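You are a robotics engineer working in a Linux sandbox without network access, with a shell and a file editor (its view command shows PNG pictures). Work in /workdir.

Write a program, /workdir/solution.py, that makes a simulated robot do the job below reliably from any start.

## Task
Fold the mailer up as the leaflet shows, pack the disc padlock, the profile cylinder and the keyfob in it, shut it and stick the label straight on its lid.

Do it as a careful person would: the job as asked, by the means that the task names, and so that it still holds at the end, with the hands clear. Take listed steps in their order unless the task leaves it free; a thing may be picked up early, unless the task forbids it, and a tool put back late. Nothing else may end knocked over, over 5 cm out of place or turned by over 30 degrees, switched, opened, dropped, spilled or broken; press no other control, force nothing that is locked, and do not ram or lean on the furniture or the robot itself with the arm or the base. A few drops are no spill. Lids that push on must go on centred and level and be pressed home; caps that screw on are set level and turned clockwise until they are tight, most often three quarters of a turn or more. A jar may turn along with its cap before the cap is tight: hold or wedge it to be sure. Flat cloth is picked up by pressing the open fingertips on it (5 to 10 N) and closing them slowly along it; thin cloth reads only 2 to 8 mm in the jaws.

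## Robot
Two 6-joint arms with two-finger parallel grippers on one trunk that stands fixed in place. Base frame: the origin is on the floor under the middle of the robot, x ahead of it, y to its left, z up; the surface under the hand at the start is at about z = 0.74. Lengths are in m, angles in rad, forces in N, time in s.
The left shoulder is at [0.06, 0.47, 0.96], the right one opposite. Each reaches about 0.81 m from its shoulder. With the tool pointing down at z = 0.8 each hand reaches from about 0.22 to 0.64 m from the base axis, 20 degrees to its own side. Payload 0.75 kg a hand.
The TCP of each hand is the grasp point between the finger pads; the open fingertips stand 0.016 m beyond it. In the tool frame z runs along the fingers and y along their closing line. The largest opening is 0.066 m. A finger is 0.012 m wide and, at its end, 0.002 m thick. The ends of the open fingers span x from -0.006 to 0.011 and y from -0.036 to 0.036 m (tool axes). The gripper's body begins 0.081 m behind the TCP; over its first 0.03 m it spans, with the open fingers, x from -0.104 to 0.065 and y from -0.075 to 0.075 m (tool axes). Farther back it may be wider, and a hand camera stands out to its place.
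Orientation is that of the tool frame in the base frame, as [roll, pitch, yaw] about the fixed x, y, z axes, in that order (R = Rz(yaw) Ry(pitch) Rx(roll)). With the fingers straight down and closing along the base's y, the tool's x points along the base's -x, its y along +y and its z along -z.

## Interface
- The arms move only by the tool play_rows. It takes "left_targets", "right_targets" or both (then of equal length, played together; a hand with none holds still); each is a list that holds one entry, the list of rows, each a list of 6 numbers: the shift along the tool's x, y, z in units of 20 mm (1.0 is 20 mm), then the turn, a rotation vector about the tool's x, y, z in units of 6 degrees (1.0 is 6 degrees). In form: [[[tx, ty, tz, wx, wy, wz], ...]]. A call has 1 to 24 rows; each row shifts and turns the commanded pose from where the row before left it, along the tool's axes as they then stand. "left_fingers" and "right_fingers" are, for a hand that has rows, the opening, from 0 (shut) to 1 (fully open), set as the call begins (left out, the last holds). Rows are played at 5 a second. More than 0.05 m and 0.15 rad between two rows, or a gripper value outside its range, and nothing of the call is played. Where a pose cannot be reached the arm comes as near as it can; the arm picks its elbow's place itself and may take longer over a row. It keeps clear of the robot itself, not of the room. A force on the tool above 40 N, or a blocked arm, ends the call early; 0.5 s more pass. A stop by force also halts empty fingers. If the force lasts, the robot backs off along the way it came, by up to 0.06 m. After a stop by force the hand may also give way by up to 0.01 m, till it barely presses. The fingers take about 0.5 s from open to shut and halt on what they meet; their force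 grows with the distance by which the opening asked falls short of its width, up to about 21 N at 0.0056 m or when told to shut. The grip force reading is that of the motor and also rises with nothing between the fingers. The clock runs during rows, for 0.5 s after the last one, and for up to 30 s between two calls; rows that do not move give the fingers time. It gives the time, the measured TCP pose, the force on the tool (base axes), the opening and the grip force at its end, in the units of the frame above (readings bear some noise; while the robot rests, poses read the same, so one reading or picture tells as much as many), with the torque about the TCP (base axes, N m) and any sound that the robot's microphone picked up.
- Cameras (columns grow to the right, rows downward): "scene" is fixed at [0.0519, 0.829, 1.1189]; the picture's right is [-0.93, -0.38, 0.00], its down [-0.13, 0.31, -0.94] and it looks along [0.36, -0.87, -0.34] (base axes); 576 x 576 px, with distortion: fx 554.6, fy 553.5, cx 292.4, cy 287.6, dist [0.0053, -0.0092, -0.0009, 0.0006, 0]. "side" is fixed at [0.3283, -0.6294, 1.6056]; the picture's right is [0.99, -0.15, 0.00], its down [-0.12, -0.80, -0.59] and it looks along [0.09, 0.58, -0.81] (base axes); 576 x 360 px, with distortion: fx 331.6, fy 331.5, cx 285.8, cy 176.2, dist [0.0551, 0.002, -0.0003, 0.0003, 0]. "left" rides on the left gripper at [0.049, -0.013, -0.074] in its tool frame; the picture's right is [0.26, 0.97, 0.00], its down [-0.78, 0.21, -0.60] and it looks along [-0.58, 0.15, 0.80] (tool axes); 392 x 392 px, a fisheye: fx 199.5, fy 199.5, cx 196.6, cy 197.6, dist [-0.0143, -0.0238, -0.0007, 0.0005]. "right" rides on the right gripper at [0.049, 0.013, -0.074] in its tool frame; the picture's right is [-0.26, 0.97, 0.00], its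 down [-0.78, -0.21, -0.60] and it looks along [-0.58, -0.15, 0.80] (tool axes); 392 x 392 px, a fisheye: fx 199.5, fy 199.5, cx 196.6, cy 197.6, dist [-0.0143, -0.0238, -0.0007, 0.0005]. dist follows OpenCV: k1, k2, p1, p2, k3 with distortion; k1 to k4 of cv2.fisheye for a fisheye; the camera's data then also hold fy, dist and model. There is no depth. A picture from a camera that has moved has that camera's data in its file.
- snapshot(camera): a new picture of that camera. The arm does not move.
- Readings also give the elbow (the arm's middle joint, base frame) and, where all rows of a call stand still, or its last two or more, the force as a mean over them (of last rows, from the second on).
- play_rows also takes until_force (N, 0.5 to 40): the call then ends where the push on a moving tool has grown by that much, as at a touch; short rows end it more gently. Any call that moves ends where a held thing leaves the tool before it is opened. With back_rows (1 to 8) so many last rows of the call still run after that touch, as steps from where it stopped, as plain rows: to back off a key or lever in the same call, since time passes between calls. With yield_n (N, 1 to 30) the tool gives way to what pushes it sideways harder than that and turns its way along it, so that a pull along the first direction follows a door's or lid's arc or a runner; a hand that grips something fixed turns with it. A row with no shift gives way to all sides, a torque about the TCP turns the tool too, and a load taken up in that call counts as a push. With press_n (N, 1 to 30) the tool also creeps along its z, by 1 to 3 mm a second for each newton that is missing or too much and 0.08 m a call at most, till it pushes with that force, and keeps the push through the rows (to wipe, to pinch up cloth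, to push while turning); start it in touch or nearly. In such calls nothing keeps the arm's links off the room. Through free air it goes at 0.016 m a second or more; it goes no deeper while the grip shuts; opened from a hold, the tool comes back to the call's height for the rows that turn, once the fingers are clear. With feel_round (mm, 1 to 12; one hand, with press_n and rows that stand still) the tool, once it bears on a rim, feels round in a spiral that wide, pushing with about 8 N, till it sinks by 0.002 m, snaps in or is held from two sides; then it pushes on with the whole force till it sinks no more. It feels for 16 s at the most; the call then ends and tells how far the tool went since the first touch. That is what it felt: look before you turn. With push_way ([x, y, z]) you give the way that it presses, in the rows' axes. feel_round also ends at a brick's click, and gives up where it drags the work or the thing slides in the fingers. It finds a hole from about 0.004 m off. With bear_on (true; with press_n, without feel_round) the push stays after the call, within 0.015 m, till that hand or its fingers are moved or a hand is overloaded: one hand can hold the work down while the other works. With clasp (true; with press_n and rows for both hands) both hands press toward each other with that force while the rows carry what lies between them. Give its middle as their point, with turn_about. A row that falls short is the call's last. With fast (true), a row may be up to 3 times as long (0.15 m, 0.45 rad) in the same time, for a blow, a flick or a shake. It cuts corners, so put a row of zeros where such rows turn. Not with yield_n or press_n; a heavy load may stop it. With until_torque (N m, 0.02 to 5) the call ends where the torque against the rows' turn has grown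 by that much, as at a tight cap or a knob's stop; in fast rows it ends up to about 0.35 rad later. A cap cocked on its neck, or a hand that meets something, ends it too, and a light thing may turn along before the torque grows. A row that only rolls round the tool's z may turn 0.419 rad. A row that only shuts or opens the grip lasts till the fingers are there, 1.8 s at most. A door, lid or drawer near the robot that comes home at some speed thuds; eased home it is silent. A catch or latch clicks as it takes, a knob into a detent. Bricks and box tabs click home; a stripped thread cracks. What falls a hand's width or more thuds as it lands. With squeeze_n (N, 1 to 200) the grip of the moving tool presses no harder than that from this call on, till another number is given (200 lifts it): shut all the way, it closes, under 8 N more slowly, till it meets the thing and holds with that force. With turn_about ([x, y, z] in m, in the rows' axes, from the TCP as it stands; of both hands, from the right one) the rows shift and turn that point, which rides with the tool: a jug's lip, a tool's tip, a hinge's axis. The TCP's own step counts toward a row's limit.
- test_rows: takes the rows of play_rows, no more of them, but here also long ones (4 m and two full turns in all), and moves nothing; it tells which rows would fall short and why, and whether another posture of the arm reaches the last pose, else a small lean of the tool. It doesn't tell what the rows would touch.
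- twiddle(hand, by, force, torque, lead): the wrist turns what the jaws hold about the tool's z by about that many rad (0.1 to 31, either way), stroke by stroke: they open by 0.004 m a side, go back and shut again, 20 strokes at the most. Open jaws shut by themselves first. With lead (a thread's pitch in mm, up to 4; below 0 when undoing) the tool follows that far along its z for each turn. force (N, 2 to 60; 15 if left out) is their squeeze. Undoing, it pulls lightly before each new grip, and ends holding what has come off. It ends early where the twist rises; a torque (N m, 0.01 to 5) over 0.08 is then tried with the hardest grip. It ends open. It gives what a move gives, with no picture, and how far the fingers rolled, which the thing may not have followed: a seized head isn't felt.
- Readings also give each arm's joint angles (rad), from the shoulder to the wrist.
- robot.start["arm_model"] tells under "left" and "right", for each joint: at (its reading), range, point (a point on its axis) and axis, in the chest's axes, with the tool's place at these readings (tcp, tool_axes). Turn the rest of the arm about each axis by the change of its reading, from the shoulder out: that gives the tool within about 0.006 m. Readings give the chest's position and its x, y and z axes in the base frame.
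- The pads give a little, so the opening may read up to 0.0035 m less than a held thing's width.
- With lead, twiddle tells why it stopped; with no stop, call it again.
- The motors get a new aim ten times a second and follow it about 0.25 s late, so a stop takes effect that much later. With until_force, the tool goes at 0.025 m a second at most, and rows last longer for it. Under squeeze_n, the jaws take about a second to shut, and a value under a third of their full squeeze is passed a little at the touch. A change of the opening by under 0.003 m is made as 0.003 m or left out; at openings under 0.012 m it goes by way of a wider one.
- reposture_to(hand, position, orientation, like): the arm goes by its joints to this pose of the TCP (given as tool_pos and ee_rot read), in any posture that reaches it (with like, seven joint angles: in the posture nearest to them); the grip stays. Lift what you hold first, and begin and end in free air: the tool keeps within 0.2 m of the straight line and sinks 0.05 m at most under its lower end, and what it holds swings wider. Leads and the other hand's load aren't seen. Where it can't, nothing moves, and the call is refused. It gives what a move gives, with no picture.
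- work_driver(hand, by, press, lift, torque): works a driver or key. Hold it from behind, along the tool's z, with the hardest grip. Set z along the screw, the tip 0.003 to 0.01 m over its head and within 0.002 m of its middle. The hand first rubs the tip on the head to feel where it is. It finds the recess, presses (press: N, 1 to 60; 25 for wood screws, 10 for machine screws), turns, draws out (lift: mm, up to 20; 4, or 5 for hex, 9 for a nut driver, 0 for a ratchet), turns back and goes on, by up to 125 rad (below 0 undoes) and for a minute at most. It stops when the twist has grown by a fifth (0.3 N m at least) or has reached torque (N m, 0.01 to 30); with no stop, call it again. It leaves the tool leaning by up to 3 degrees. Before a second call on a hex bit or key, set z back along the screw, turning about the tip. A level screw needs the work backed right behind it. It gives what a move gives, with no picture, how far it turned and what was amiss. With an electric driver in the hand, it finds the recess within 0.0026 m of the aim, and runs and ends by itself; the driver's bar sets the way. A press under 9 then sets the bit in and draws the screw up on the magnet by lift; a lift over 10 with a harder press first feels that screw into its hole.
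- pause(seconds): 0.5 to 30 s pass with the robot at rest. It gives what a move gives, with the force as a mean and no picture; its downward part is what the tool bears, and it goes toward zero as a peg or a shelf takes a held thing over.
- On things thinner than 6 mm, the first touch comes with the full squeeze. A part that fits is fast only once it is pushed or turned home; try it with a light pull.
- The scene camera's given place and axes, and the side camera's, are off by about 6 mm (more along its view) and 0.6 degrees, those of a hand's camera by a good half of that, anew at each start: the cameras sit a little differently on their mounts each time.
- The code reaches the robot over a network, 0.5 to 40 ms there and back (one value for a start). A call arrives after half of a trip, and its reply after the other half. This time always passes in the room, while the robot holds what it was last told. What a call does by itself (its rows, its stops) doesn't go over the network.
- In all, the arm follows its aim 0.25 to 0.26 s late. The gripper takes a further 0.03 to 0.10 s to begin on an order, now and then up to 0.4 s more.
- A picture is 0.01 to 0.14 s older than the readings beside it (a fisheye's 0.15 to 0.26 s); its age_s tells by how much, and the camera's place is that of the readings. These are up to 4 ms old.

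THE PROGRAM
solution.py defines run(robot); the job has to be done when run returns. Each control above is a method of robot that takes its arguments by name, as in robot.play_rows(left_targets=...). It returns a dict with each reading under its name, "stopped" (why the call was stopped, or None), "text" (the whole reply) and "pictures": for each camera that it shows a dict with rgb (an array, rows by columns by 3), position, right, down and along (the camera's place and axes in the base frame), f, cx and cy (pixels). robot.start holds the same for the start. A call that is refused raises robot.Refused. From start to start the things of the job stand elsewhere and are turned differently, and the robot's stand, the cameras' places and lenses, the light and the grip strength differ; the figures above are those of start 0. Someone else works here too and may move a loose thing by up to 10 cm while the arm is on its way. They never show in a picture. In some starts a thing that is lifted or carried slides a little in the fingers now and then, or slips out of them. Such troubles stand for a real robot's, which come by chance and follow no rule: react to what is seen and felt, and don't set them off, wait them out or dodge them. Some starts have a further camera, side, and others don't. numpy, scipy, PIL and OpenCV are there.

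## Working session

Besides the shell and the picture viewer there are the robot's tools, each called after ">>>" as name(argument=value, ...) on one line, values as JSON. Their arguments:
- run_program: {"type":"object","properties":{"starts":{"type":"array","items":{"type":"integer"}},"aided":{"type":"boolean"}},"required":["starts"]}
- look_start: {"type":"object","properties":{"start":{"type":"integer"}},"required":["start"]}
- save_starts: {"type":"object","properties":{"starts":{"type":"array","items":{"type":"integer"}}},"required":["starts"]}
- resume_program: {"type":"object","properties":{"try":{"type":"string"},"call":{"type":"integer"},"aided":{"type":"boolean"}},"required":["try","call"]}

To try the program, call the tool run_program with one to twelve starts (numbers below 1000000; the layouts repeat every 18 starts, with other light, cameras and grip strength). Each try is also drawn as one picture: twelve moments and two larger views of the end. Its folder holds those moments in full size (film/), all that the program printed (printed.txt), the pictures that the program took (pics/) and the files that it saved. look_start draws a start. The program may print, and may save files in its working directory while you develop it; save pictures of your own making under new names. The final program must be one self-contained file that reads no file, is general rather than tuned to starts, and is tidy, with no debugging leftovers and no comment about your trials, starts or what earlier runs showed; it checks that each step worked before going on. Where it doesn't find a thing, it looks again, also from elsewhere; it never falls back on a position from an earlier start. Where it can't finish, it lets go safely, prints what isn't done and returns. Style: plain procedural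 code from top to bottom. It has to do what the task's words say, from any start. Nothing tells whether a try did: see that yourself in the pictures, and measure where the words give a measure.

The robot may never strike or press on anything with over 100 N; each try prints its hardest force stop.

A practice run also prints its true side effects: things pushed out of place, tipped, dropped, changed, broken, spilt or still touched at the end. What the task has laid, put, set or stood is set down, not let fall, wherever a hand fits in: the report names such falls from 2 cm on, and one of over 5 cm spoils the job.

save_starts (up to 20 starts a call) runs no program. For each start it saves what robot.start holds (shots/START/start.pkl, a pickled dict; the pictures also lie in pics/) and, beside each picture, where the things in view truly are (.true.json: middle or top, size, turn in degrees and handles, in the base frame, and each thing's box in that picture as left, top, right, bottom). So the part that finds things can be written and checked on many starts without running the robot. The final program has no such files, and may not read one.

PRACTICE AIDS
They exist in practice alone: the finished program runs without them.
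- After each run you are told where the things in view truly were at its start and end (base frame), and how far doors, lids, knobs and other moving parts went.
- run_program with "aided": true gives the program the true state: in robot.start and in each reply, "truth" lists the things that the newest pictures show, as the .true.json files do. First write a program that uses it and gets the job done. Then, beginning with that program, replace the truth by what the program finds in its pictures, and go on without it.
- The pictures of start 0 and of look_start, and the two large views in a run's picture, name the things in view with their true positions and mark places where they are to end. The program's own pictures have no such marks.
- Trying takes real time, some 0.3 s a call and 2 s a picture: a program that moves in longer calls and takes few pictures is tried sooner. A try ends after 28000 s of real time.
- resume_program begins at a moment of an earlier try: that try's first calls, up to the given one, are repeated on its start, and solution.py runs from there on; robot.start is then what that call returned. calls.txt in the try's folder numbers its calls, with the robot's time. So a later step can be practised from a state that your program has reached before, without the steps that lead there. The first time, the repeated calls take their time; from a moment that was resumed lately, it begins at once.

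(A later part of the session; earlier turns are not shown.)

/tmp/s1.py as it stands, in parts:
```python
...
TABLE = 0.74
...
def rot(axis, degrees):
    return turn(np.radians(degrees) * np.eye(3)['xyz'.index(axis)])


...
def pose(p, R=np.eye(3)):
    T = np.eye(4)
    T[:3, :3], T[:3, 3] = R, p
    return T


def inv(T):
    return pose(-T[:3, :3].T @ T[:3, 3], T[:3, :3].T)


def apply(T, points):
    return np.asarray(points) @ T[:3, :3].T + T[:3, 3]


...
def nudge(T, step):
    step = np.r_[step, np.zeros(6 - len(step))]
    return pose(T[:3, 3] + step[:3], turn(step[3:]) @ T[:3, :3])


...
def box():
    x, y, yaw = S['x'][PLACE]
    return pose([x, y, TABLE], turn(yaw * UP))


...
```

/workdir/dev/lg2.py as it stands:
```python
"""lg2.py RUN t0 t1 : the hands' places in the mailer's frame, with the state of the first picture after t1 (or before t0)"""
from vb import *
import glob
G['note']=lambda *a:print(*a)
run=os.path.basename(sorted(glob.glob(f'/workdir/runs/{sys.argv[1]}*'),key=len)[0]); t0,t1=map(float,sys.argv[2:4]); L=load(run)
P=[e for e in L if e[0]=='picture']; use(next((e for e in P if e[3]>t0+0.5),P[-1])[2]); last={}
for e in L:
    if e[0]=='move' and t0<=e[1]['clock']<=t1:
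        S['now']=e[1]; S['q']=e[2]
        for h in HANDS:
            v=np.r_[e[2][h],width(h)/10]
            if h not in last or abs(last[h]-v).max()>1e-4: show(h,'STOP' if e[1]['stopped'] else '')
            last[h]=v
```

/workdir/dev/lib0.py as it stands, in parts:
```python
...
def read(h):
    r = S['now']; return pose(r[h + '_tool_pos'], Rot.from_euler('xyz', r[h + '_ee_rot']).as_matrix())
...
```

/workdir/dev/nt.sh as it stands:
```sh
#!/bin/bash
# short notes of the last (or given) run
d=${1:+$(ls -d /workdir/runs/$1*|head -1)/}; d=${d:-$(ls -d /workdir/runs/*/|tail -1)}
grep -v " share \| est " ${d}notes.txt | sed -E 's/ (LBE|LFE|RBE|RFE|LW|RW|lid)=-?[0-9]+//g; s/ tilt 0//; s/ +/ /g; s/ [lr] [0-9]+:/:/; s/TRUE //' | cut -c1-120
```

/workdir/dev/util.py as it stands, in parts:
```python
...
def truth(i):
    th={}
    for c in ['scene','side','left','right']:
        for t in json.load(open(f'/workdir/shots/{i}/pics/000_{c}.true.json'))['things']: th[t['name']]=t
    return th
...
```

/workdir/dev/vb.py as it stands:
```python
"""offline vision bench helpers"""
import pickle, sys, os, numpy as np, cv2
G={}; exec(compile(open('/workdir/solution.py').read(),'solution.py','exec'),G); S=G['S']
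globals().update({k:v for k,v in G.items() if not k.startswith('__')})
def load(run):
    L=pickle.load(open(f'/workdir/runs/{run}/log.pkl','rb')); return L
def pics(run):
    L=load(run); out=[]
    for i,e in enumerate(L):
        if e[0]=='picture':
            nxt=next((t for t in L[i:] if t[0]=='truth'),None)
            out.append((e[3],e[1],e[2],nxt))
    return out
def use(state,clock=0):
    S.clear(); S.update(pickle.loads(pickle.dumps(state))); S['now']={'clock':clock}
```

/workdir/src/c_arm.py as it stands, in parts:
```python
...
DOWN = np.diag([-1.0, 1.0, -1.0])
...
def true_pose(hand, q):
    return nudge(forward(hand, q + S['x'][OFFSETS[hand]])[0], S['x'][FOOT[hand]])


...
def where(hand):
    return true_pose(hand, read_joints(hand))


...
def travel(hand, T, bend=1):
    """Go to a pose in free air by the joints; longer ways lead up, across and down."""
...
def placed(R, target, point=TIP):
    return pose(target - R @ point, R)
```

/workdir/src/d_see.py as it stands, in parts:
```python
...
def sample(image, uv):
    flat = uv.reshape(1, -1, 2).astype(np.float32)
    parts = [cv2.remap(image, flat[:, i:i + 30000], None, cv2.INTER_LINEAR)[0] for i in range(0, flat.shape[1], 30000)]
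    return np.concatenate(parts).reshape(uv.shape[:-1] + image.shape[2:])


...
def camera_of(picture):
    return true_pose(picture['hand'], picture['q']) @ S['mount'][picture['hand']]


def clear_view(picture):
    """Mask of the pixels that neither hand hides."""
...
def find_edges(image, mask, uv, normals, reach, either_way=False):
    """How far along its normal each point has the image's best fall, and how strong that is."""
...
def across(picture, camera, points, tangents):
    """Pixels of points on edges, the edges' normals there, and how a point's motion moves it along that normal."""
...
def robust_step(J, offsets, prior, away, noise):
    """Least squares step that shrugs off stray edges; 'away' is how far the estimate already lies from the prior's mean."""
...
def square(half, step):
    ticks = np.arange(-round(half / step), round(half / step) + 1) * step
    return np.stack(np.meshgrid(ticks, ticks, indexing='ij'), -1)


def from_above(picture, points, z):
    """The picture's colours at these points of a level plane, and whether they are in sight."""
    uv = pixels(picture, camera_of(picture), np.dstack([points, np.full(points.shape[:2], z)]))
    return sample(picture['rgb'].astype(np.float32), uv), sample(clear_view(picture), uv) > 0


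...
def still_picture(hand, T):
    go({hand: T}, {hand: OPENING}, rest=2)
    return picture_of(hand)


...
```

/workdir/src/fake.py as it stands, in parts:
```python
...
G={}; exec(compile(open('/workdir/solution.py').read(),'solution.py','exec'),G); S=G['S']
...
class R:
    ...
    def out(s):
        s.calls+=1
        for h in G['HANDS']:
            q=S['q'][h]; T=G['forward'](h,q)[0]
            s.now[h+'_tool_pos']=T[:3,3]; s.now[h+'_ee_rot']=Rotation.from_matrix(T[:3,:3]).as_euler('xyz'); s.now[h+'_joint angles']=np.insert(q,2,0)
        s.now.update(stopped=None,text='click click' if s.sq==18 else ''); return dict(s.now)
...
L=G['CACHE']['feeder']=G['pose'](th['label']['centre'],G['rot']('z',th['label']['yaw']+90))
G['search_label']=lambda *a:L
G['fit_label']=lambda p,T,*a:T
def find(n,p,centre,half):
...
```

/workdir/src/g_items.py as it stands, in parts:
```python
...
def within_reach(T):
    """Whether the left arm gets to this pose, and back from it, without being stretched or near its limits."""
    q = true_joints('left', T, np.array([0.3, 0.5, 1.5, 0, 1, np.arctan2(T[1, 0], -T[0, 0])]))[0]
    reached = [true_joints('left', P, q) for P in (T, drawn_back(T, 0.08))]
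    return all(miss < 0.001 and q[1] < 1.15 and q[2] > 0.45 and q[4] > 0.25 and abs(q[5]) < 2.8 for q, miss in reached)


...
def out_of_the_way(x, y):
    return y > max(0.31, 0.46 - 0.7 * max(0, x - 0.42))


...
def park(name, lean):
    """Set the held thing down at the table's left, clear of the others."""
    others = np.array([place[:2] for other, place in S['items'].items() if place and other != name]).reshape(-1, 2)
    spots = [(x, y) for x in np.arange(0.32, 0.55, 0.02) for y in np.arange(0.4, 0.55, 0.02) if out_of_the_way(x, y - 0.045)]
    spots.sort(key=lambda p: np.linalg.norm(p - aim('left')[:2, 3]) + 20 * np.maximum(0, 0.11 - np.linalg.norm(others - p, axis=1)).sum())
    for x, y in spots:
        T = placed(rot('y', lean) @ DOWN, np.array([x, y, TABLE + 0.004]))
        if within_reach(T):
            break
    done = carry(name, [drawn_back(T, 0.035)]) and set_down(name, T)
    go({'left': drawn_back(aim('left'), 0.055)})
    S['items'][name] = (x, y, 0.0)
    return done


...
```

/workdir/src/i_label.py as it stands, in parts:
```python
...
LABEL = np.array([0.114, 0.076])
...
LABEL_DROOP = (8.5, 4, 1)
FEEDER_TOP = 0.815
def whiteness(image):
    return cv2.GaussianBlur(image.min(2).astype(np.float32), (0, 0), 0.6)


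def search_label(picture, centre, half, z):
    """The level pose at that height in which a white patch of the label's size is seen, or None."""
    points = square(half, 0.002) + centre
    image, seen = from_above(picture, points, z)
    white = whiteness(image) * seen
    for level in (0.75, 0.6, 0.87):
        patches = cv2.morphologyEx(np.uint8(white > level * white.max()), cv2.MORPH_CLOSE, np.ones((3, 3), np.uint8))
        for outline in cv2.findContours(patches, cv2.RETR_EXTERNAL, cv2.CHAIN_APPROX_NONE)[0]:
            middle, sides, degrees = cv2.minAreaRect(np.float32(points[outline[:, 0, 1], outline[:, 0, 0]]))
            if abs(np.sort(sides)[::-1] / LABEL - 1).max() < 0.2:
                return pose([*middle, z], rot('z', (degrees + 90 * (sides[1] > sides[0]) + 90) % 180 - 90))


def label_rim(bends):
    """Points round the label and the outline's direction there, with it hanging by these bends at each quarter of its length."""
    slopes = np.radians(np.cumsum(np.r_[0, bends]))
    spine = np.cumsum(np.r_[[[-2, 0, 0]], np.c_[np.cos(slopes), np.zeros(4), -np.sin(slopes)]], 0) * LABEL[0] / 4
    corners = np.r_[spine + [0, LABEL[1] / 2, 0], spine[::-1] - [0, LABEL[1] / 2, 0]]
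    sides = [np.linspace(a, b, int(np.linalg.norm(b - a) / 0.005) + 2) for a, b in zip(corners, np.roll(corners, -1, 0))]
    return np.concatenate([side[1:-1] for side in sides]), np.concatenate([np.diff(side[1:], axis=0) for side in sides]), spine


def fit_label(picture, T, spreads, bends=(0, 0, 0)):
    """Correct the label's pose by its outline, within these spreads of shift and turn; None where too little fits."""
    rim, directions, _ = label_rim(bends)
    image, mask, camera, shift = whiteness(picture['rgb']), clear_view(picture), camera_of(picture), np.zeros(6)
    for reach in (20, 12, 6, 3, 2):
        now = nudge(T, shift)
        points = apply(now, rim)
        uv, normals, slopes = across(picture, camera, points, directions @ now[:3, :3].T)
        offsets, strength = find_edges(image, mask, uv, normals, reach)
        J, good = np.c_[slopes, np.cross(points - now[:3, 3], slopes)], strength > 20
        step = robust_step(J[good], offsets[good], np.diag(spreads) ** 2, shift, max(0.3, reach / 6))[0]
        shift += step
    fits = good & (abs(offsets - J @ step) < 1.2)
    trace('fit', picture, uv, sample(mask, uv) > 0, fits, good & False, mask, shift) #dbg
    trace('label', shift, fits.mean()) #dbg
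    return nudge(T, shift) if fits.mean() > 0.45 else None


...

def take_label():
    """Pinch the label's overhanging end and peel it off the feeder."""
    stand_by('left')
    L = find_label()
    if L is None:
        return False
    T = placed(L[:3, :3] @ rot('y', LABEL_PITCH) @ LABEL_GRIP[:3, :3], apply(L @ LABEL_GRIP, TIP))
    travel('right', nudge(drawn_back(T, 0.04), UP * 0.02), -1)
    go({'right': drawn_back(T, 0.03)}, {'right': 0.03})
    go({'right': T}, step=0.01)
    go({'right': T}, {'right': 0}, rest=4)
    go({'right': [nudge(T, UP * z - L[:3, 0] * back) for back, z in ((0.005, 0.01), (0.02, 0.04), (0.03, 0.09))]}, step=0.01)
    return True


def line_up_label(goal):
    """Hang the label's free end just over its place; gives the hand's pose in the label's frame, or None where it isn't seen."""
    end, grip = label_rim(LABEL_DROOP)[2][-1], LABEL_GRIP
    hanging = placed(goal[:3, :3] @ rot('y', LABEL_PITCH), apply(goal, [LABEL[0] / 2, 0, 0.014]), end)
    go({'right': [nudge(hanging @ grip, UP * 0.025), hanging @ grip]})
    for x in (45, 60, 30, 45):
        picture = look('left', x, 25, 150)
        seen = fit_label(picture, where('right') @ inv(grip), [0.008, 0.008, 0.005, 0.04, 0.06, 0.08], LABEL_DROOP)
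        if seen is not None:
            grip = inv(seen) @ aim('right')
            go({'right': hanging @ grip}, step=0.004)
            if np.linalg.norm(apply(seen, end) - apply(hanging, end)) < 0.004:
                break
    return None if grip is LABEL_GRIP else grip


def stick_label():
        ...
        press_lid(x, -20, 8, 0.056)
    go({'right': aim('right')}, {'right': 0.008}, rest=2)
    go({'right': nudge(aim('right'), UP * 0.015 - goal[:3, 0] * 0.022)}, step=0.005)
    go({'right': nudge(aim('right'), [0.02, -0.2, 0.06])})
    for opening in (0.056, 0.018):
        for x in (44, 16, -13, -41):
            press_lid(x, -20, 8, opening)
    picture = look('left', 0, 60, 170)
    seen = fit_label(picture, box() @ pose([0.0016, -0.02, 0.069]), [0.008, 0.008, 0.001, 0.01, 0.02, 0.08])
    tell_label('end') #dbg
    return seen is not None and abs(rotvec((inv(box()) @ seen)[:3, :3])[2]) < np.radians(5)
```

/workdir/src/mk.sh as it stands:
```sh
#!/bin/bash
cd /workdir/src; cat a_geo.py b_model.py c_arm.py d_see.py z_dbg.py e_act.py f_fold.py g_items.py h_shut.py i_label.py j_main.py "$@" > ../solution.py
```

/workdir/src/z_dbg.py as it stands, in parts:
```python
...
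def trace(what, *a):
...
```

```bash
cd /workdir/runs; sed -n '/step 4/,/step 5/p' 085_start12/notes.txt | grep -v "share" | cut -c1-170; sed -n '/step 20/,$p' 085_start12/notes.txt | cut -c1-170; python3 ../dev/lg2.py 085_start12 1355 1420 | grep " r " | cut -c1-120
```

```text
  302 == step 4 sliding the blank forward
  314 label [19.1 12.2 -0.1] [ 0.   0.  -6.7] 0.5
  333 == step 5 folding the left back ear
 1350 == step 20 sticking the label on
 1359 refused right [0.3817 0.1219 1.3171 0.0427 1.7266 0.4393] it found no way there; nothing moved
 1371 label [21.6 12.1 -0.3] [ 0.   0.  -5.3] 0.49
 1398 share left 0.97 fit043 [0.392 0.095 0.064]  0/0
 1398 label [ 3.2  2.3 -0.5] [ 0.2 -0.6 -0.4] 0.2
 1400 share left 0.97 fit045 [0.392 0.095 0.065]  0/0
 1400 label [3.8 6.8 0.2] [-0.9 -1.4 -0.7] 0.24
 1402 share left 0.98 fit047 [0.392 0.095 0.064]  0/0
 1402 label [ 1.8  8.9 -0.1] [-1.2 -1.5 -0.7] 0.24
 1404 share left 0.98 fit049 [0.392 0.095 0.064]  0/0
 1404 label [ 4.3  3.3 -0.7] [ 0.2 -0.9 -0.4] 0.23
 1425 label [18.2 11.6 -2.8] [ 0.   0.  -6.8] 0.51
 1454 share left 0.98 fit052 [0.392 0.095 0.064]  0/0
 1454 label [ 2.4  3.  -0.7] [ 0.2 -0.5 -0.2] 0.21
 1456 share left 0.98 fit054 [0.392 0.095 0.063]  0/0
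 1456 label [ 3.4  2.4 -0.6] [ 0.2 -0.6 -0.3] 0.23
 1458 share left 0.98 fit056 [0.392 0.095 0.064]  0/0
 1458 label [ 2.1  2.3 -0.5] [ 0.2 -0.5 -0.1] 0.23
 1460 share left 0.98 fit058 [0.392 0.095 0.064]  0/0
 1460 label [ 2.9  1.9 -0.4] [ 0.1 -0.5 -0.4] 0.23
 1481 label [16.9 12.6 -7.2] [ 0.   0.  -5.2] 0.57
 1509 share left 0.98 fit061 [0.392 0.095 0.064]  0/0
 1509 label [ 4.4  3.7 -0.8] [ 0.2 -1.  -0.6] 0.23
 1511 share left 0.93 fit063 [0.392 0.095 0.064]  0/0
 1511 label [ 5.4  1.3 -0.2] [ 0.1 -0.9 -0.3] 0.23
 1514 share left 0.98 fit065 [0.391 0.095 0.063]  0/0
 1514 label [ 4.   1.6 -0.1] [ 0.1 -0.8 -0.3] 0.2
 1516 share left 0.98 fit067 [0.392 0.095 0.063]  0/0
 1516 label [ 4.6  1.7 -0.2] [ 0.1 -0.8 -0.7] 0.2
 1524 end
 r 1355: -72 -153 218.3 err 2.3 0.2 1.3 F 0 1 -3 w 9.8
 r 1358: -69 -151 448.6 err 2.6 2.6 123.0 F 1 0 -5 w 9.8
 r 1359: -66 -147 572.0 err 3.4 4.1 123.6 F 0 0 -2 w 9.8
 r 1361: 120 -343 451.1 err 193.0 -169.7 -107.8 F -6 -4 -4 w 9.8
 r 1363: -5 -415 328.6 err -102.3 -80.4 -115.5 F -7 -3 -4 w 9.8
 r 1364: -4 -415 242.3 err 1.0 0.1 -86.3 F 1 0 2 w 9.8
 r 1365: -4 -415 243.8 err -0.4 0.9 -0.2 F 9 4 1 w 65.9
 r 1368: 87 -396 327.1 err 90.2 25.5 0.8 F -13 -4 -6 w 65.9
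 r 1369: 143 -378 217.2 err 55.1 21.8 -109.9 F 1 1 3 w 65.9
 r 1370: 178 -367 98.3 err 34.2 13.1 -118.9 F -15 -5 0 w 65.9
 r 1371: 197 -362 144.3 err -0.7 0.7 1.5 F -9 -3 0 w 65.9
 r 1377: 237 -343 300.7 err -4.4 -1.5 -108.7 F 13 4 0 w 65.9
 r 1378: 235 -344 212.6 err -2.2 -1.3 -88.6 F -1 1 2 w 65.9
 r 1381: 237 -338 109.8 err 1.6 5.8 -103.3 F 0 0 2 w 65.9
 r 1382: 247 -336 90.0 err -0.8 1.0 -0.0 F -6 -2 5 w 30.1
 r 1384: 272 -331 74.1 err -0.9 1.0 -0.7 F -6 0 4 w 30.1
 r 1385: 272 -331 73.8 err -0.4 0.4 -0.9 F -6 -1 4 w 0.0
 r 1388: 242 -329 163.0 err -0.8 -0.5 -1.7 F 8 3 -8 w 0.0
 r 1392: -21 -21 150.7 err -1.9 -1.0 -0.9 F 0 1 2 w 0.0
 r 1411: -19 -21 314.5 err 2.2 1.7 94.6 F 1 0 -4 w 0.0
 r 1413: -21 -24 426.3 err -1.3 -2.9 111.6 F -4 -14 -6 w 0.0
 r 1417: -1 -413 323.2 err 61.2 -378.2 -95.2 F 9 3 2 w 0.0
 r 1418: -4 -414 237.5 err -3.1 -1.7 -85.7 F 5 2 2 w 0.0
 r 1419: -4 -416 243.8 err -1.1 -0.0 -0.1 F 8 3 0 w 65.9
```

```bash
cd /workdir/runs/085_start12; python3 - <<'E'
import pickle,cv2,numpy as np
L=pickle.load(open('log.pkl','rb'))
ims=[e[1]['rgb'][:,:,::-1] for e in L if e[0]=='picture' and e[1]['hand']=='right' and (302<e[3]<315 or 1355<e[3]<1372)]
print(len(ims)); cv2.imwrite('/workdir/v/a.png',np.hstack(ims))
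E
```

```text
5
```

View /workdir/v/a.png

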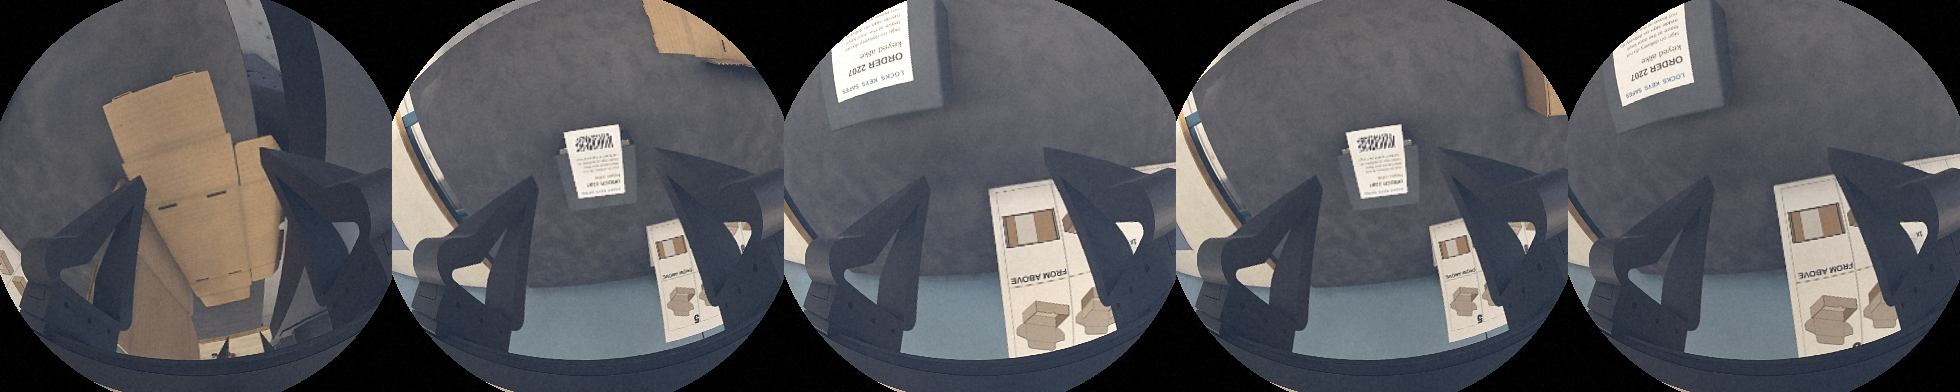

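```bash
cd /workdir/runs; for d in 084_* 085_*; do echo -n "$d: "; grep " label \[" $d/notes.txt | grep -v "TRUE\|hover\|laid\|end" | awk '{printf "%s ", $NF}'; echo; done; cat /workdir/dev/util.py | head -30; cat /workdir/dev/pk.py | head -30
```

```text
084_start0: 0.93 0.91 0.61 0.7 1.0 
084_start10: 1.0 1.0 0.64 0.6 1.0 
084_start5: 1.0 1.0 0.63 0.57 1.0 
084_start7: 1.0 1.0 0.61 0.63 0.64 0.6 1.0 
084_start8: 1.0 1.0 0.61 1.0 
084_start9: 1.0 1.0 0.6 0.61 1.0 
085_start11: 0.94 0.96 0.63 0.63 1.0 
085_start12: 0.5 0.49 0.2 0.24 0.24 0.23 0.51 0.21 0.23 0.23 0.23 0.57 0.23 0.23 0.2 0.2 
085_start13: 1.0 1.0 0.64 0.6 0.64 1.0 
085_start14: 0.99 0.94 0.6 0.59 0.64 1.0 
085_start15: 0.91 0.91 0.74 0.66 0.66 1.0 
085_start16: 1.0 1.0 0.73 0.66 0.64 1.0 
085_start17: 1.0 1.0 0.66 1.0 
085_start19: 1.0 
085_start20: 1.0 0.96 0.67 0.67 0.64 1.0 
085_start22: 1.0 
085_start24: 0.96 0.96 0.61 0.61 0.64 1.0 
085_start3: 1.0 1.0 0.73 0.57 1.0 
import numpy as np, cv2, json, pickle
from scipy.spatial.transform import Rotation as Rot
def load(path):
    c=json.load(open(path+'.json'))
    for k in ('position','right','down','along','dist'): c[k]=np.array(c[k],float)
    c['rgb']=cv2.imread(path+'.png')[:,:,::-1].copy()
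    return c
def camR(c):
    R=np.stack([c['right'],c['down'],c['along']],1)
    u,_,v=np.linalg.svd(R); return u@v
def proj_cam(c,Q):
    x,y,z=Q[...,0],Q[...,1],Q[...,2]; d=c['dist']
    if c['model']=='fisheye':
        r=np.hypot(x,y)+1e-12; t=np.arctan2(r,z); t=np.minimum(t,1.5); t2=t*t
        td=t*(1+t2*(d[0]+t2*(d[1]+t2*(d[2]+t2*d[3]))))
        a,b=td*x/r,td*y/r
    else:
        z=np.maximum(z,1e-3); x=x/z; y=y/z; r2=np.minimum(x*x+y*y,3); k=1+r2*(d[0]+r2*(d[1]+r2*d[4]))
        a=x*k+2*d[2]*x*y+d[3]*(r2+2*x*x); b=y*k+d[2]*(r2+2*y*y)+2*d[3]*x*y
    return np.stack([c['f']*a+c['cx'],c['fy']*b+c['cy']],-1)
def proj(c,P,R=None,p=None):
    R=camR(c) if R is None else R; p=c['position'] if p is None else p
    return proj_cam(c,(np.asarray(P)-p)@R)
def truth(i):
    th={}
    for c in ['scene','side','left','right']:
        for t in json.load(open(f'/workdir/shots/{i}/pics/000_{c}.true.json'))['things']: th[t['name']]=t
    return th
def Rz(a): return Rot.from_euler('z',a).as_matrix()
def true_box(th):
from vb import *
import util, sys
run=sys.argv[1]; k=int(run.split('start')[1])%18; th=util.truth(k)
ims=[]
for t,p,st,_ in pics(run):
    if float(sys.argv[2])<t<float(sys.argv[3]) and p['hand']=='left':
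        use(st); cam=camera_of(p)
        im=cv2.resize(p['rgb'][:,:,::-1],None,fx=2,fy=2,interpolation=cv2.INTER_CUBIC)
        for n in ITEMS:
            c=np.array(th[n]['centre']); 
            if n[0]=='d': o=np.array([[np.cos(a)*.0286,np.sin(a)*.0286,0.009] for a in np.linspace(0,6.28,40)])
            else:
                sz=np.array(th[n]['size']); o=np.array([[x,y,0.5] for x,y in ((-.5,-.5),(.5,-.5),(.5,.5),(-.5,.5))])*sz@rot('z',th[n]['yaw']).T
            for u in pixels(p,cam,c+o): cv2.circle(im,(int(u[0]*2+1),int(u[1]*2+1)),1,(0,0,255),-1)
        print(t,cam[:3,3].round(3),p['q'].round(2)); ims.append(im[100:600,140:640])
print({n:(th[n]['centre'],th[n]['size'],th[n]['yaw']) for n in ITEMS}, S['x'][:9])
while len(ims)%3: ims.append(ims[0]*0)
cv2.imwrite('../v/a.png',np.vstack([np.hstack(ims[i:i+3]) for i in range(0,len(ims),3)]))
```

```bash
cd /workdir/src; python3 - <<'E'
s=open('i_label.py').read()
s=s.replace('''    """The level pose at that height in which a white patch of the label's size is seen, or None."""
    points = square(half, 0.002) + centre
    image, seen = from_above(picture, points, z)
    white = whiteness(image) * seen
''','''    """The level pose at that height in which a whole white patch of the label's size is seen, or None."""
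    points = square(half, 0.002) + centre
    image, seen = from_above(picture, points, z)
    white, well_seen = whiteness(image) * seen, cv2.erode(np.uint8(seen), np.ones((3, 3), np.uint8), borderValue=0)
''')
s=s.replace('''            middle, sides, degrees = cv2.minAreaRect(np.float32(points[outline[:, 0, 1], outline[:, 0, 0]]))
            if abs(np.sort(sides)[::-1] / LABEL - 1).max() < 0.2:
''','''            cells = outline[:, 0, 1], outline[:, 0, 0]
            middle, sides, degrees = cv2.minAreaRect(np.float32(points[cells]))
            if abs(np.sort(sides)[::-1] / LABEL - 1).max() < 0.2 and well_seen[cells].mean() > 0.8:
''')
s=s.replace('''def fit_label(picture, T, spreads, bends=(0, 0, 0)):''','''def fit_label(picture, T, spreads, bends=(0, 0, 0), least=0.7):''')
s=s.replace("if fits.mean() > 0.45 else None","if fits.mean() > least else None")
s=s.replace("0.04, 0.06, 0.08], LABEL_DROOP)","0.04, 0.06, 0.08], LABEL_DROOP, 0.42)")
open('i_label.py','w').write(s)
E
./mk.sh; cd ../dev; cat vb.py; cat > lb.py <<'E'
from vb import *
import glob,os,util
for d in sorted(glob.glob('/workdir/runs/08[45]_*')+glob.glob('/workdir/runs/077_*')):
    run=os.path.basename(d); k=int(run.split('start')[1])%18; th=util.truth(k)['label']; out=[]
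    for t,p,st,_ in pics(run+'/' if 0 else run):
        if p['hand']!='right': continue
        use(st); T=true_pose('right',p['q'])
        if np.linalg.norm(T[:3,3]-[0.42,-0.32,1.0])<0.02:
            f=search_label(p,np.array([0.52,-0.35]),0.25,FEEDER_TOP)
            out.append(None if f is None else np.round((f[:2,3]-th['centre'][:2])*1000))
    print(run,*out)
E
python3 lb.py
```

```text
"""offline vision bench helpers"""
import pickle, sys, os, numpy as np, cv2
G={}; exec(compile(open('/workdir/solution.py').read(),'solution.py','exec'),G); S=G['S']
globals().update({k:v for k,v in G.items() if not k.startswith('__')})
def load(run):
    L=pickle.load(open(f'/workdir/runs/{run}/log.pkl','rb')); return L
def pics(run):
    L=load(run); out=[]
    for i,e in enumerate(L):
        if e[0]=='picture':
            nxt=next((t for t in L[i:] if t[0]=='truth'),None)
            out.append((e[3],e[1],e[2],nxt))
    return out
def use(state,clock=0):
    S.clear(); S.update(pickle.loads(pickle.dumps(state))); S['now']={'clock':clock}
077_start0 [-6. -4.]
077_start4 [2. 0.] [3. 0.]
077_start5 [4. 5.]
077_start6 [-0. -0.]
077_start7 [0. 6.]
077_start8 [5. 8.]
084_start0 [-7. -4.] [-6. -4.]
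084_start10 [-2. -4.] [-2. -4.]
084_start5 [4. 3.] [4. 5.]
084_start7 [0. 3.] [0. 6.]
084_start8 [5. 7.] [5. 8.]
084_start9 [-1.  1.] [-2.  1.]
085_start11 [ 1. -5.] [-1. -5.]
085_start12 [213.  98.] [211.  98.] [210.  98.] [212.  98.]
085_start13 [-1.  4.] [-1.  5.]
085_start14 [-8. -7.] [-9. -7.]
085_start15 [-5. -3.] [-5. -4.]
085_start16 [-5. -4.] [-6. -4.]
085_start17 [-1.  0.] [0. 0.]
085_start19 [-5.  3.]
085_start20 [2. 0.] [2. 0.]
085_start22 [ 2. -0.]
085_start24 [-0.  0.] [-0.  1.]
085_start3 [ 1. -4.] [ 1. -4.]
```

```bash
cd /workdir/src; python3 - <<'E'
s=open('i_label.py').read()
a=s.index('def search_label'); b=s.index('def label_rim')
s=s[:a]+'''def white_patches(picture, centre, half, z):
    """Level poses at that height in which white patches of the label's size are seen."""
    points, found = square(half, 0.002) + centre, []
    image, seen = from_above(picture, points, z)
    white = whiteness(image) * seen
    for level in (0.75, 0.6, 0.87):
        patches = cv2.morphologyEx(np.uint8(white > level * white.max()), cv2.MORPH_CLOSE, np.ones((3, 3), np.uint8))
        for outline in cv2.findContours(patches, cv2.RETR_EXTERNAL, cv2.CHAIN_APPROX_NONE)[0]:
            middle, sides, degrees = cv2.minAreaRect(np.float32(points[outline[:, 0, 1], outline[:, 0, 0]]))
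            if abs(np.sort(sides)[::-1] / LABEL - 1).max() < 0.2:
                found.append(pose([*middle, z], rot('z', (degrees + 90 * (sides[1] > sides[0]) + 90) % 180 - 90)))
    return found


'''+s[b:]
a=s.index('def fit_label'); b=s.index('def take_label')
s=s[:a]+'''def fit_label(picture, T, spreads, bends=(0, 0, 0)):
    """Correct the label's pose by its outline, within these spreads of shift and turn; gives the share that fits, too."""
    rim, directions, _ = label_rim(bends)
    image, mask, camera, shift = whiteness(picture['rgb']), clear_view(picture), camera_of(picture), np.zeros(6)
    for reach in (20, 12, 6, 3, 2):
        now = nudge(T, shift)
        points = apply(now, rim)
        uv, normals, slopes = across(picture, camera, points, directions @ now[:3, :3].T)
        offsets, strength = find_edges(image, mask, uv, normals, reach)
        J, good = np.c_[slopes, np.cross(points - now[:3, 3], slopes)], strength > 20
        step = robust_step(J[good], offsets[good], np.diag(spreads) ** 2, shift, max(0.3, reach / 6))[0]
        shift += step
    fits = good & (abs(offsets - J @ step) < 1.2)
    trace('fit', picture, uv, sample(mask, uv) > 0, fits, good & False, mask, shift) #dbg
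    trace('label', shift, fits.mean()) #dbg
    return nudge(T, shift), fits.mean()


def find_label():
    """The label's pose on its feeder, or None."""
    spreads = [0.02, 0.02, 0.004, 0, 0, 0.1]
    for x, y in ((0.42, -0.32), (0.52, -0.25), (0.46, -0.44)):
        T = pose([x, y, 1.0], DOWN)
        travel('right', T)
        picture = still_picture('right', T)
        fitted = [fit_label(picture, patch, spreads) for patch in white_patches(picture, np.array([0.52, -0.35]), 0.25, FEEDER_TOP)]
        found, share = max(fitted, key=lambda fit: fit[1], default=(None, 0))
        if share > 0.65:
            T = found @ pose([-0.045, 0, 0.06], DOWN)
            travel('right', T)
            found, share = fit_label(still_picture('right', T), found, spreads)
            if share > 0.7:
                return found


'''+s[b:]
s=s.replace('''        seen = fit_label(picture, where('right') @ inv(grip), [0.008, 0.008, 0.005, 0.04, 0.06, 0.08], LABEL_DROOP, 0.42)
        if seen is not None:''','''        seen, share = fit_label(picture, where('right') @ inv(grip), [0.008, 0.008, 0.005, 0.04, 0.06, 0.08], LABEL_DROOP)
        if share > 0.42:''')
s=s.replace('''    seen = fit_label(picture, box() @ pose([0.0016''','''    seen, share = fit_label(picture, box() @ pose([0.0016''')
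s=s.replace("return seen is not None and abs(rotvec","return share > 0.7 and abs(rotvec")
open('i_label.py','w').write(s)
s=open('fake.py').read()
s=s.replace("G['search_label']=lambda *a:L","G['white_patches']=lambda *a:[L]").replace("G['fit_label']=lambda p,T,*a:T","G['fit_label']=lambda p,T,*a:(T,1)")
open('fake.py','w').write(s)
E
./mk.sh; cd ../dev; cat > lb.py <<'E'
from vb import *
import glob,os,util
G['trace']=lambda *a:None
for d in sorted(glob.glob('/workdir/runs/08[45]_*')+glob.glob('/workdir/runs/077_*')):
    run=os.path.basename(d); k=int(run.split('start')[1])%18; th=util.truth(k)['label']; out=[]
    for t,p,st,_ in pics(run):
        if p['hand']!='right': continue
        use(st); T=true_pose('right',p['q'])
        if np.linalg.norm(T[:3,3]-[0.42,-0.32,1.0])<0.02:
            for f in white_patches(p,np.array([0.52,-0.35]),0.25,FEEDER_TOP):
                f,s=fit_label(p,f,[0.02, 0.02, 0.004, 0, 0, 0.1]); out.append('%s %.2f'%(np.round((f[:2,3]-th['centre'][:2])*1000),s))
            break
    print(run,*out)
E
python3 lb.py
```

```text
077_start0 [-3.  1.] 0.96 [-3.  1.] 0.96
077_start4 [ 1. -0.] 0.87 [-140.  132.] 0.30 [ 1. -0.] 0.87
077_start5 [2. 4.] 1.00 [2. 4.] 1.00
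077_start6 [-2. -0.] 1.00 [-2. -0.] 1.00 [-198.  180.] 0.43 [-2. -0.] 1.00
077_start7 [-0.  6.] 1.00
077_start8 [4. 9.] 1.00 [4. 9.] 1.00
084_start0 [-4.  1.] 0.94 [-4.  1.] 0.94
084_start10 [-1. -4.] 1.00 [-1. -4.] 1.00 [-1. -4.] 1.00
084_start5 [2. 4.] 1.00 [2. 4.] 1.00
084_start7 [-0.  6.] 1.00 [-0.  6.] 1.00
084_start8 [4. 8.] 1.00 [4. 8.] 1.00
084_start9 [-2.  1.] 1.00 [-2.  1.] 1.00 [-2.  1.] 1.00
085_start11 [-1. -5.] 1.00 [-1. -5.] 1.00 [-1. -5.] 1.00
085_start12 [205.  99.] 0.49 [-0. -3.] 1.00 [205.  99.] 0.50 [-0. -3.] 1.00 [-0. -3.] 1.00
085_start13 [-1.  5.] 1.00 [-1.  5.] 1.00 [-1.  5.] 1.00
085_start14 [-14.  -8.] 0.77 [-14.  -8.] 0.77 [-14.  -8.] 0.79
085_start15 [-3.  1.] 1.00 [-3.  1.] 1.00
085_start16 [-6. -4.] 0.87 [-6. -4.] 0.87 [-6. -4.] 0.87
085_start17 [-2.  0.] 0.74 [-2.  0.] 0.76 [-2.  0.] 0.76
085_start19 [-7.  5.] 1.00 [ 76. 164.] 0.53 [-7.  5.] 1.00 [-7.  5.] 1.00
085_start20 [-1.  1.] 1.00 [-1.  1.] 1.00 [-1.  1.] 1.00
085_start22 [ 2. -1.] 0.86 [ 2. -1.] 0.86
085_start24 [-3.  1.] 1.00 [-3.  1.] 1.00 [-3.  1.] 1.00
085_start3 [-1. -4.] 0.86 [-1. -4.] 0.86 [-1. -4.] 0.86
```

```bash
cd /workdir/runs; grep "survey\|pick \|packed\|== step \(1\|2\|14\|15\) \|!" 085_start19/notes.txt | cut -c1-220
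```

```text
   36 == step 1 clearing room to fold
   61 survey {'disc padlock': array([0.741, 0.641, 0.172, 2.548]), 'profile cylinder': array([0.738, 0.358, 0.352, 2.339]), 'keyfob': array([0.789, 0.598, 0.356, 4.782])}
   73 pick profile cylinder 0.71 [0.358 0.352 2.339] [0.359 0.353 2.339] 8
   97 pick disc padlock 0.75 [0.641 0.172 2.548] [0.641 0.17  2.513] -24
  114 == step 2 squaring the blank up
 1106 == step 14 packing the profile cylinder
 1119 pick profile cylinder 0.38 [0.46 0.48 0.  ] [0.459 0.482 0.   ] 8
 1138 survey {'profile cylinder': array([0.6])}
 1156 survey {'profile cylinder': array([0.6])}
 1173 survey {'profile cylinder': array([0.6])}
 1192 survey {'profile cylinder': array([0.6])}
 1210 survey {'profile cylinder': array([0.6])}
```

```bash
cd /workdir/src; sed -i 's/        if share > 0.65:/        if share > 0.55:/' i_label.py; ./mk.sh; cd ../dev; cat > pm.py <<'E'
from vb import *
st=pickle.load(open('/workdir/runs/085_start19/ck_1.pkl','rb'))[1]; use(st)
xs=np.arange(0.30,0.63,0.04); ys=np.arange(0.36,0.61,0.04)
for lean in (8,24,0,-8,-16,-24):
    print('lean',lean)
    for x in xs:
        print(' %.2f'%x, '  '.join(''.join('#' if within_reach(placed(rot('z',h)@rot('y',lean)@DOWN,np.array([x,y,TABLE+0.004]))) else '.' for h in (-90,-45,0,45,90))+('o' if out_of_the_way(x,y-0.045) else ' ') for y in ys))
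E
python3 pm.py
```

```text
lean 8
 0.30 ####.   ####.   ####.   ####.   ####.o  ####.o  ####.o
 0.34 ####.   ####.   ####.   ####.   ####.o  ####.o  ####.o
 0.38 ####.   ####.   ####.   ####.   ####.o  ####.o  ####.o
 0.42 ####.   ####.   ####.   ####.   ####.o  ####.o  ####.o
 0.46 ####.   ####.   ####.   ####.o  ####.o  ####.o  ####.o
 0.50 ####.   ####.   ####.   ####.o  ####.o  ####.o  ####.o
 0.54 ####.   ####.   ####.o  ####.o  ####.o  ####.o  ####.o
 0.58 ####.   ####.o  ####.o  ####.o  ####.o  ####.o  ####.o
 0.62 #..#.   #..#.o  ##.#.o  ##.#.o  ##.#.o  ##...o  #....o
lean 24
 0.30 #####   #####   #####   #####   #####o  #####o  #####o
 0.34 ####.   ####.   ####.   ####.   ####.o  ####.o  ####.o
 0.38 ####.   ####.   ####.   ####.   ####.o  ####.o  ####.o
 0.42 ####.   ####.   ####.   ####.   ####.o  ####.o  ####.o
 0.46 ####.   ####.   ####.   ####.o  ####.o  ####.o  ####.o
 0.50 ####.   ####.   ####.   ####.o  ####.o  ####.o  ####.o
 0.54 ##.#.   ##.#.   ##.#.o  ##.#.o  ##.#.o  ##.#.o  ##...o
 0.58 #....   #....o  #....o  #....o  #....o  #....o  #....o
 0.62 .....   #....o  #....o  #....o  #....o  #....o  #....o
lean 0
 0.30 ####.   ####.   ####.   ####.   ####.o  ####.o  ####.o
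 0.34 ####.   ####.   ####.   ####.   ####.o  ####.o  ####.o
 0.38 ####.   ####.   ####.   ####.   ####.o  ####.o  ####.o
 0.42 ####.   ####.   ####.   ####.   ####.o  ####.o  ####.o
 0.46 ####.   ####.   ####.   ####.o  ####.o  ####.o  ####.o
 0.50 ####.   ####.   ####.   ####.o  ####.o  ####.o  ####.o
 0.54 ####.   ####.   ####.o  ####.o  ####.o  ####.o  ####.o
 0.58 ####.   ####.o  ####.o  ####.o  ####.o  ####.o  ####.o
 0.62 ####.   ####.o  ####.o  ####.o  ####.o  ####.o  ####.o
lean -8
 0.30 #..#.   #..#.   #....   #....   ##...o  ##...o  ##...o
 0.34 ####.   ##.#.   ##.#.   ##.#.   ##.#.o  ##.#.o  ####.o
 0.38 ####.   ####.   ####.   ####.   ####.o  ####.o  ####.o
 0.42 ####.   ####.   ####.   ####.   ####.o  ####.o  ####.o
 0.46 ####.   ####.   ####.   ####.o  ####.o  ####.o  ####.o
 0.50 ####.   ####.   ####.   ####.o  ####.o  ####.o  ####.o
 0.54 ####.   ####.   ####.o  ####.o  ####.o  ####.o  ####.o
 0.58 ####.   ####.o  ####.o  ####.o  ####.o  ####.o  ####.o
 0.62 ####.   ####.o  ####.o  ####.o  ####.o  ####.o  ####.o
lean -16
 0.30 #..#.   #..#.   #....   #....   ##...o  ##...o  ##...o
 0.34 #..#.   #..#.   #..#.   ##...   ##...o  ##...o  ##...o
 0.38 #..#.   #..#.   ##.#.   ##.#.   ##...o  ##...o  ##...o
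 0.42 ##.#.   ##.#.   ##.#.   ##.#.   ##.#.o  ##.#.o  ##.#.o
 0.46 ####.   ####.   ##.#.   ##.#.o  ##.#.o  ####.o  ####.o
 0.50 ####.   ####.   ####.   ####.o  ####.o  ####.o  ####.o
 0.54 ####.   ####.   ####.o  ####.o  ####.o  ####.o  ####.o
 0.58 ####.   ####.o  ####.o  ####.o  ####.o  ####.o  ####.o
 0.62 ####.   ####.o  ####.o  ####.o  ####.o  ####.o  ####.o
lean -24
 0.30 #..#.   ##.#.   ##.#.   ##.#.   ##.#.o  ##...o  ##...o
 0.34 #..#.   #..#.   ##.#.   ##.#.   ##.#.o  ##...o  ##...o
 0.38 #..#.   #..#.   ##.#.   ##.#.   ##.#.o  ##...o  ##...o
 0.42 #..#.   ##.#.   ##.#.   ##.#.   ##.#.o  ##...o  ##...o
 0.46 ##.#.   ##.#.   ##.#.   ##.#.o  ##.#.o  ##.#.o  ##...o
 0.50 ##.#.   ##.#.   ##.#.   ##.#.o  ##.#.o  ##.#.o  ##.#.o
 0.54 ##.#.   ##.#.   ##.#.o  ##.#.o  ##.#.o  ##.#.o  ####.o
 0.58 ####.   ####.o  ####.o  ####.o  ####.o  ####.o  ####.o
 0.62 ####.   ####.o  ####.o  ####.o  ####.o  ####.o  .###.o
```

```bash
cd /workdir/src; python3 - <<'E'
s=open('g_items.py').read()
s=s.replace('''    for x, y in spots:
        T = placed(rot('y', lean) @ DOWN, np.array([x, y, TABLE + 0.004]))
        if within_reach(T):
            break
''','''    for (x, y), heading in itertools.product(spots, (0, -45, -90)):
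        T = placed(rot('z', heading) @ rot('y', lean) @ DOWN, np.array([x, y, TABLE + 0.004]))
        if within_reach(T):
            break
''').replace("S['items'][name] = (x, y, 0.0)","S['items'][name] = (x, y, np.radians(heading))")
open('g_items.py','w').write(s)
s=open('a_geo.py').read()
s=s.replace("import numpy as np\nimport cv2\n","import itertools\n\nimport cv2\nimport numpy as np\n")
open('a_geo.py','w').write(s)
E
./mk.sh; for k in 1 12; do python3 fake.py $k 2 | cut -c1-150; done; cd ../dev; ./nt.sh 085_start22 | sed -n '/step 9/,$p'; grep "  !" /workdir/runs/085_start22/notes.txt | cut -c1-250
```

```text
== step 0
== step 1
time 66.6 retries []
calls 67 time 66.6
== step 0
== step 1
time 65.6 retries []
calls 67 time 65.6
 557 == step 9 folding the right front ear
 606 (-2 -2 0) back=76 front=89
 606 == step 10 lifting the left side
 639 top (0 -6 -1 tilt 3) back=77 front=88 LOW=83 LWT=7 LIW=11
 666 (-3 1 1) front=87 LOW=38 LWT=3 LIW=8
 666 == step 11 rolling the left side in
 701 level (-5 -2 1) back=73 front=89 LOW=90 LWT=50 LIW=20
 722 astride (-5 -2 1) back=92 front=88 LOW=90 LWT=99 LIW=61
 740: -28 98 22.9 err -0.2 -1.9 0.9 F 3 -5 -5 w 17.4
 740 squeezed (-6 1 0 tilt 1) back=93 front=87 LOW=89 LWT=78 LIW=92
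 762 (-3 0 0) front=88 LOW=90 LWT=80 LIW=99
 806 ! 806.8 stopped in row 3 (left hand): the arm was blocked; the commanded pose is now the measured one []
 828 (-3 1 0) front=89 LOW=90 LWT=80 LIW=99
 838 0: -2 100 70.0 err 1.2 3.4 -1.0 F 0 0 22 w 0.0
 844 0: -3 101 69.6 err 0.2 3.3 -1.5 F -2 2 28 w 0.0
 850 0: -2 99 69.7 err 0.5 2.3 -1.4 F 2 -3 33 w 0.0
 857 0: -2 100 69.4 err 1.1 2.4 -1.7 F 5 -6 38 w 0.0
 862 pressed (-4 5 0) back=93 front=90 LOW=90 LWT=95 LIW=84
 870 (-3 1 0) front=90 LOW=90 LWT=95 LIW=84
 911 ! 911.0 stopped in row 3 (left hand): the force on the tool passed its limit at 40 N (the readings are from after t
 932 (-3 0 0) back=91 front=90 LOW=90 LWT=94
 977 ! 977.0 stopped in row 3 (left hand): the arm was blocked; the commanded pose is now the measured one []
 998 (-3 1 0) front=91 LOW=90 LWT=94 LIW=85
 1008 0: -2 98 70.0 err 0.5 0.6 -1.0 F 5 -7 23 w 0.0
 1014 0: -4 101 70.0 err -1.0 4.0 -1.1 F -1 1 28 w 0.0
 1020 0: -2 101 69.8 err 0.8 4.1 -1.2 F 4 -4 32 w 0.0
 1027 0: -3 102 69.9 err 0.2 4.5 -1.1 F 0 0 39 w 0.0
 1028 ! 1028.6 stopped in row 1 (left hand): the force on the tool passed its limit at 40 N (the readings are from after
 1029 pressed (-5 4 1) back=91 front=93 LOW=90 LWT=95 LIW=84
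 1038 (-3 0 0) front=93 LOW=90 LWT=95 LIW=84
 1078 ! 1078.4 stopped in row 3 (left hand): the force on the tool passed its limit at 40 N (the readings are from after
 1099 (-3 0 0) back=92 front=89 LOW=90 LWT=94
 1106 end
  413    ! 413.0 stopped in row 5 (left hand): the force on the tool passed its limit at 40 N (the readings are from after the stop); the commanded pose is now the measured one []
  806    ! 806.8 stopped in row 3 (left hand): the arm was blocked; the commanded pose is now the measured one []
  911    ! 911.0 stopped in row 3 (left hand): the force on the tool passed its limit at 40 N (the readings are from after the stop); the commanded pose is now the measured one []
  977    ! 977.0 stopped in row 3 (left hand): the arm was blocked; the commanded pose is now the measured one []
 1028    ! 1028.6 stopped in row 1 (left hand): the force on the tool passed its limit at 40 N (the readings are from after the stop); the commanded pose is now the measured one []
 1078    ! 1078.4 stopped in row 3 (left hand): the force on the tool passed its limit at 40 N (the readings are from after the stop); the commanded pose is now the measured one []
```

```bash
cd /workdir/runs/085_start22; python3 - <<'E'
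import pickle
for e in pickle.load(open('log.pkl','rb')):
    if e[0]=='move' and 'click' in e[1]['text']: print(e[1]['clock'], [l for l in e[1]['text'].split('\n') if 'click' in l])
E
sed -n '/step 11/,$p' notes.txt | grep "share\| est " | head -24 | cut -c1-150; python3 ../../dev/lg2.py 085_start22 720 748 | grep " l "; echo; sed -n '/step 6/,/step 8/p' notes.txt | grep -v share | cut -c1-150;  python3 ../../dev/lg2.py 085_start22 405 420
```

```text
745.6 ['heard: click, click']
  755 share left 0.81 fit034 [0.394 0.087 0.027]  66/114
  762 share right 0.8 fit035 [0.394 0.085 0.031]  0/0
  762 est left outer wall 93/173 back=90 front=89 LOW=57 LWT=54 LIW=55 LBE=89 LFE=86 RBE=87 RFE=95
  819 share left 0.79 fit036 [0.395 0.079 0.005]  63/115
  819 share left 0.57 fit037 [0.394 0.085 0.002] LOW=40 LWT=4 LIW=8 0/55
  819 share left 0.78 fit038 [ 0.397  0.078 -0.001] LOW=45 LWT=18 LIW=30 97/126
  819 share left 0.61 fit039 [0.395 0.084 0.001] LOW=35 LWT=20 LIW=65 28/85
  819 share left 0.75 fit040 [0.394 0.079 0.007] LOW=50 LWT=50 LIW=60 68/97
  819 share left 0.86 fit041 [0.395 0.079 0.004] LOW=90 LWT=72 LIW=106 115/124
  828 share right 0.89 fit042 [0.394 0.077 0.009]  0/0
  828 est left outer wall 176/185 back=90 front=90 lid=2 LOW=86 LWT=82 LIW=104 LBE=86 LFE=85 LW=-2 RBE=88 RFE=95
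  868 share left 0.9 fit043 [0.394 0.083 0.015]  116/120
  870 share right 0.87 fit044 [0.393 0.081 0.018]  0/0
  870 est left outer wall 177/181 back=90 front=90 lid=3 LOW=87 LWT=88 LIW=98 LBE=84 LFE=83 LW=-3 RBE=88 RFE=95
  924 share left 0.82 fit045 [ 0.391  0.08  -0.007]  57/100
  932 share right 0.88 fit046 [ 0.39   0.074 -0.001]  0/0
  932 est left outer wall 169/220 back=90 front=90 lid=2 LOW=44 LWT=63 LIW=54 LBE=87 LFE=86 LW=-3 RBE=88 RFE=94
  990 share left 0.7 fit047 [ 0.391  0.074 -0.033]  56/113
  990 share left 0.55 fit048 [ 0.391  0.079 -0.032] LOW=40 LWT=4 LIW=8 0/62
  990 share left 0.8 fit049 [ 0.393  0.075 -0.04 ] LOW=45 LWT=18 LIW=30 71/88
  990 share left 0.59 fit050 [ 0.391  0.077 -0.035] LOW=35 LWT=20 LIW=65 25/85
  990 share left 0.63 fit051 [ 0.39   0.078 -0.032] LOW=50 LWT=50 LIW=60 40/95
  990 share left 0.85 fit052 [ 0.392  0.073 -0.034] LOW=90 LWT=72 LIW=106 116/122
  998 share right 0.9 fit053 [ 0.39   0.071 -0.028]  0/0
 l 722: -31 94 27.9 err -3.2 -2.1 -0.1 F 0 -4 6 w 30.5
 l 738: -29 92 19.3 err -1.3 -7.7 4.3 F 1 -4 7 w 30.8
 l 740: -28 98 22.9 err -0.2 -1.9 0.9 F 3 -5 -5 w 17.4
 l 741: -28 98 23.2 err -0.1 -1.5 1.2 F 6 -7 -3 w 16.2
 l 743: -28 100 23.0 err 0.1 -0.3 1.0 F 0 0 0 w 30.0
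 l 744: -26 100 90.5 err 1.7 0.3 -1.5 F 0 0 -6 w 30.0

  337 == step 6 folding the right back ear
  391 est right back ear 63/69 back=74 lid=4 LBE=91 LW=4 RBE=97
  391 TRUE     (-4 -1 0 tilt 0) back=76 LBE=93 LW=2 RBE=94
  391 == step 7 raising the front wall
  413    ! 413.0 stopped in row 5 (left hand): the force on the tool passed its limit at 40 N (the readings are from after the stop); the commanded po
  480 TRUE top (5 -4 0 tilt 0) back=74 front=146 LBE=93 LFE=-40 RBE=94 RFE=-25
  507 est front 226/259 back=74 front=88 LBE=94 LFE=-9 LW=4 RBE=91 RFE=-12
  507 TRUE     (-4 1 0 tilt 0) front=89 LFE=-9 LW=2 RFE=-12
  507 == step 8 folding the left front ear
 l 406: -93 132 334.0 err -65.9 -57.1 13.1 F 8 -5 3 w 66.1
 r 406: -24 -21 2.8 err -0.1 1.0 -0.4 F 5 6 17 w 0.0
 l 407: -97 132 219.8 err -3.6 0.9 -114.1 F 0 0 3 w 66.1
 l 408: -96 133 98.6 err 0.1 0.5 -121.2 F 0 0 4 w 66.1
 l 409: -97 134 13.9 err -2.4 1.5 -1.0 F 1 0 2 w 66.1
 l 411: -98 135 9.1 err -2.8 2.3 0.1 F -6 5 21 w 65.8
STOP l 413: -97 131 9.0 err -1.3 4.1 -0.2 F 0 -1 1 w 65.8
 l 418: -96 83 72.1 err -1.2 0.1 -27.6 F 0 0 -5 w 66.1
 r 418: -26 -21 3.0 err -1.3 -1.4 0.1 F 6 8 14 w 0.0
```

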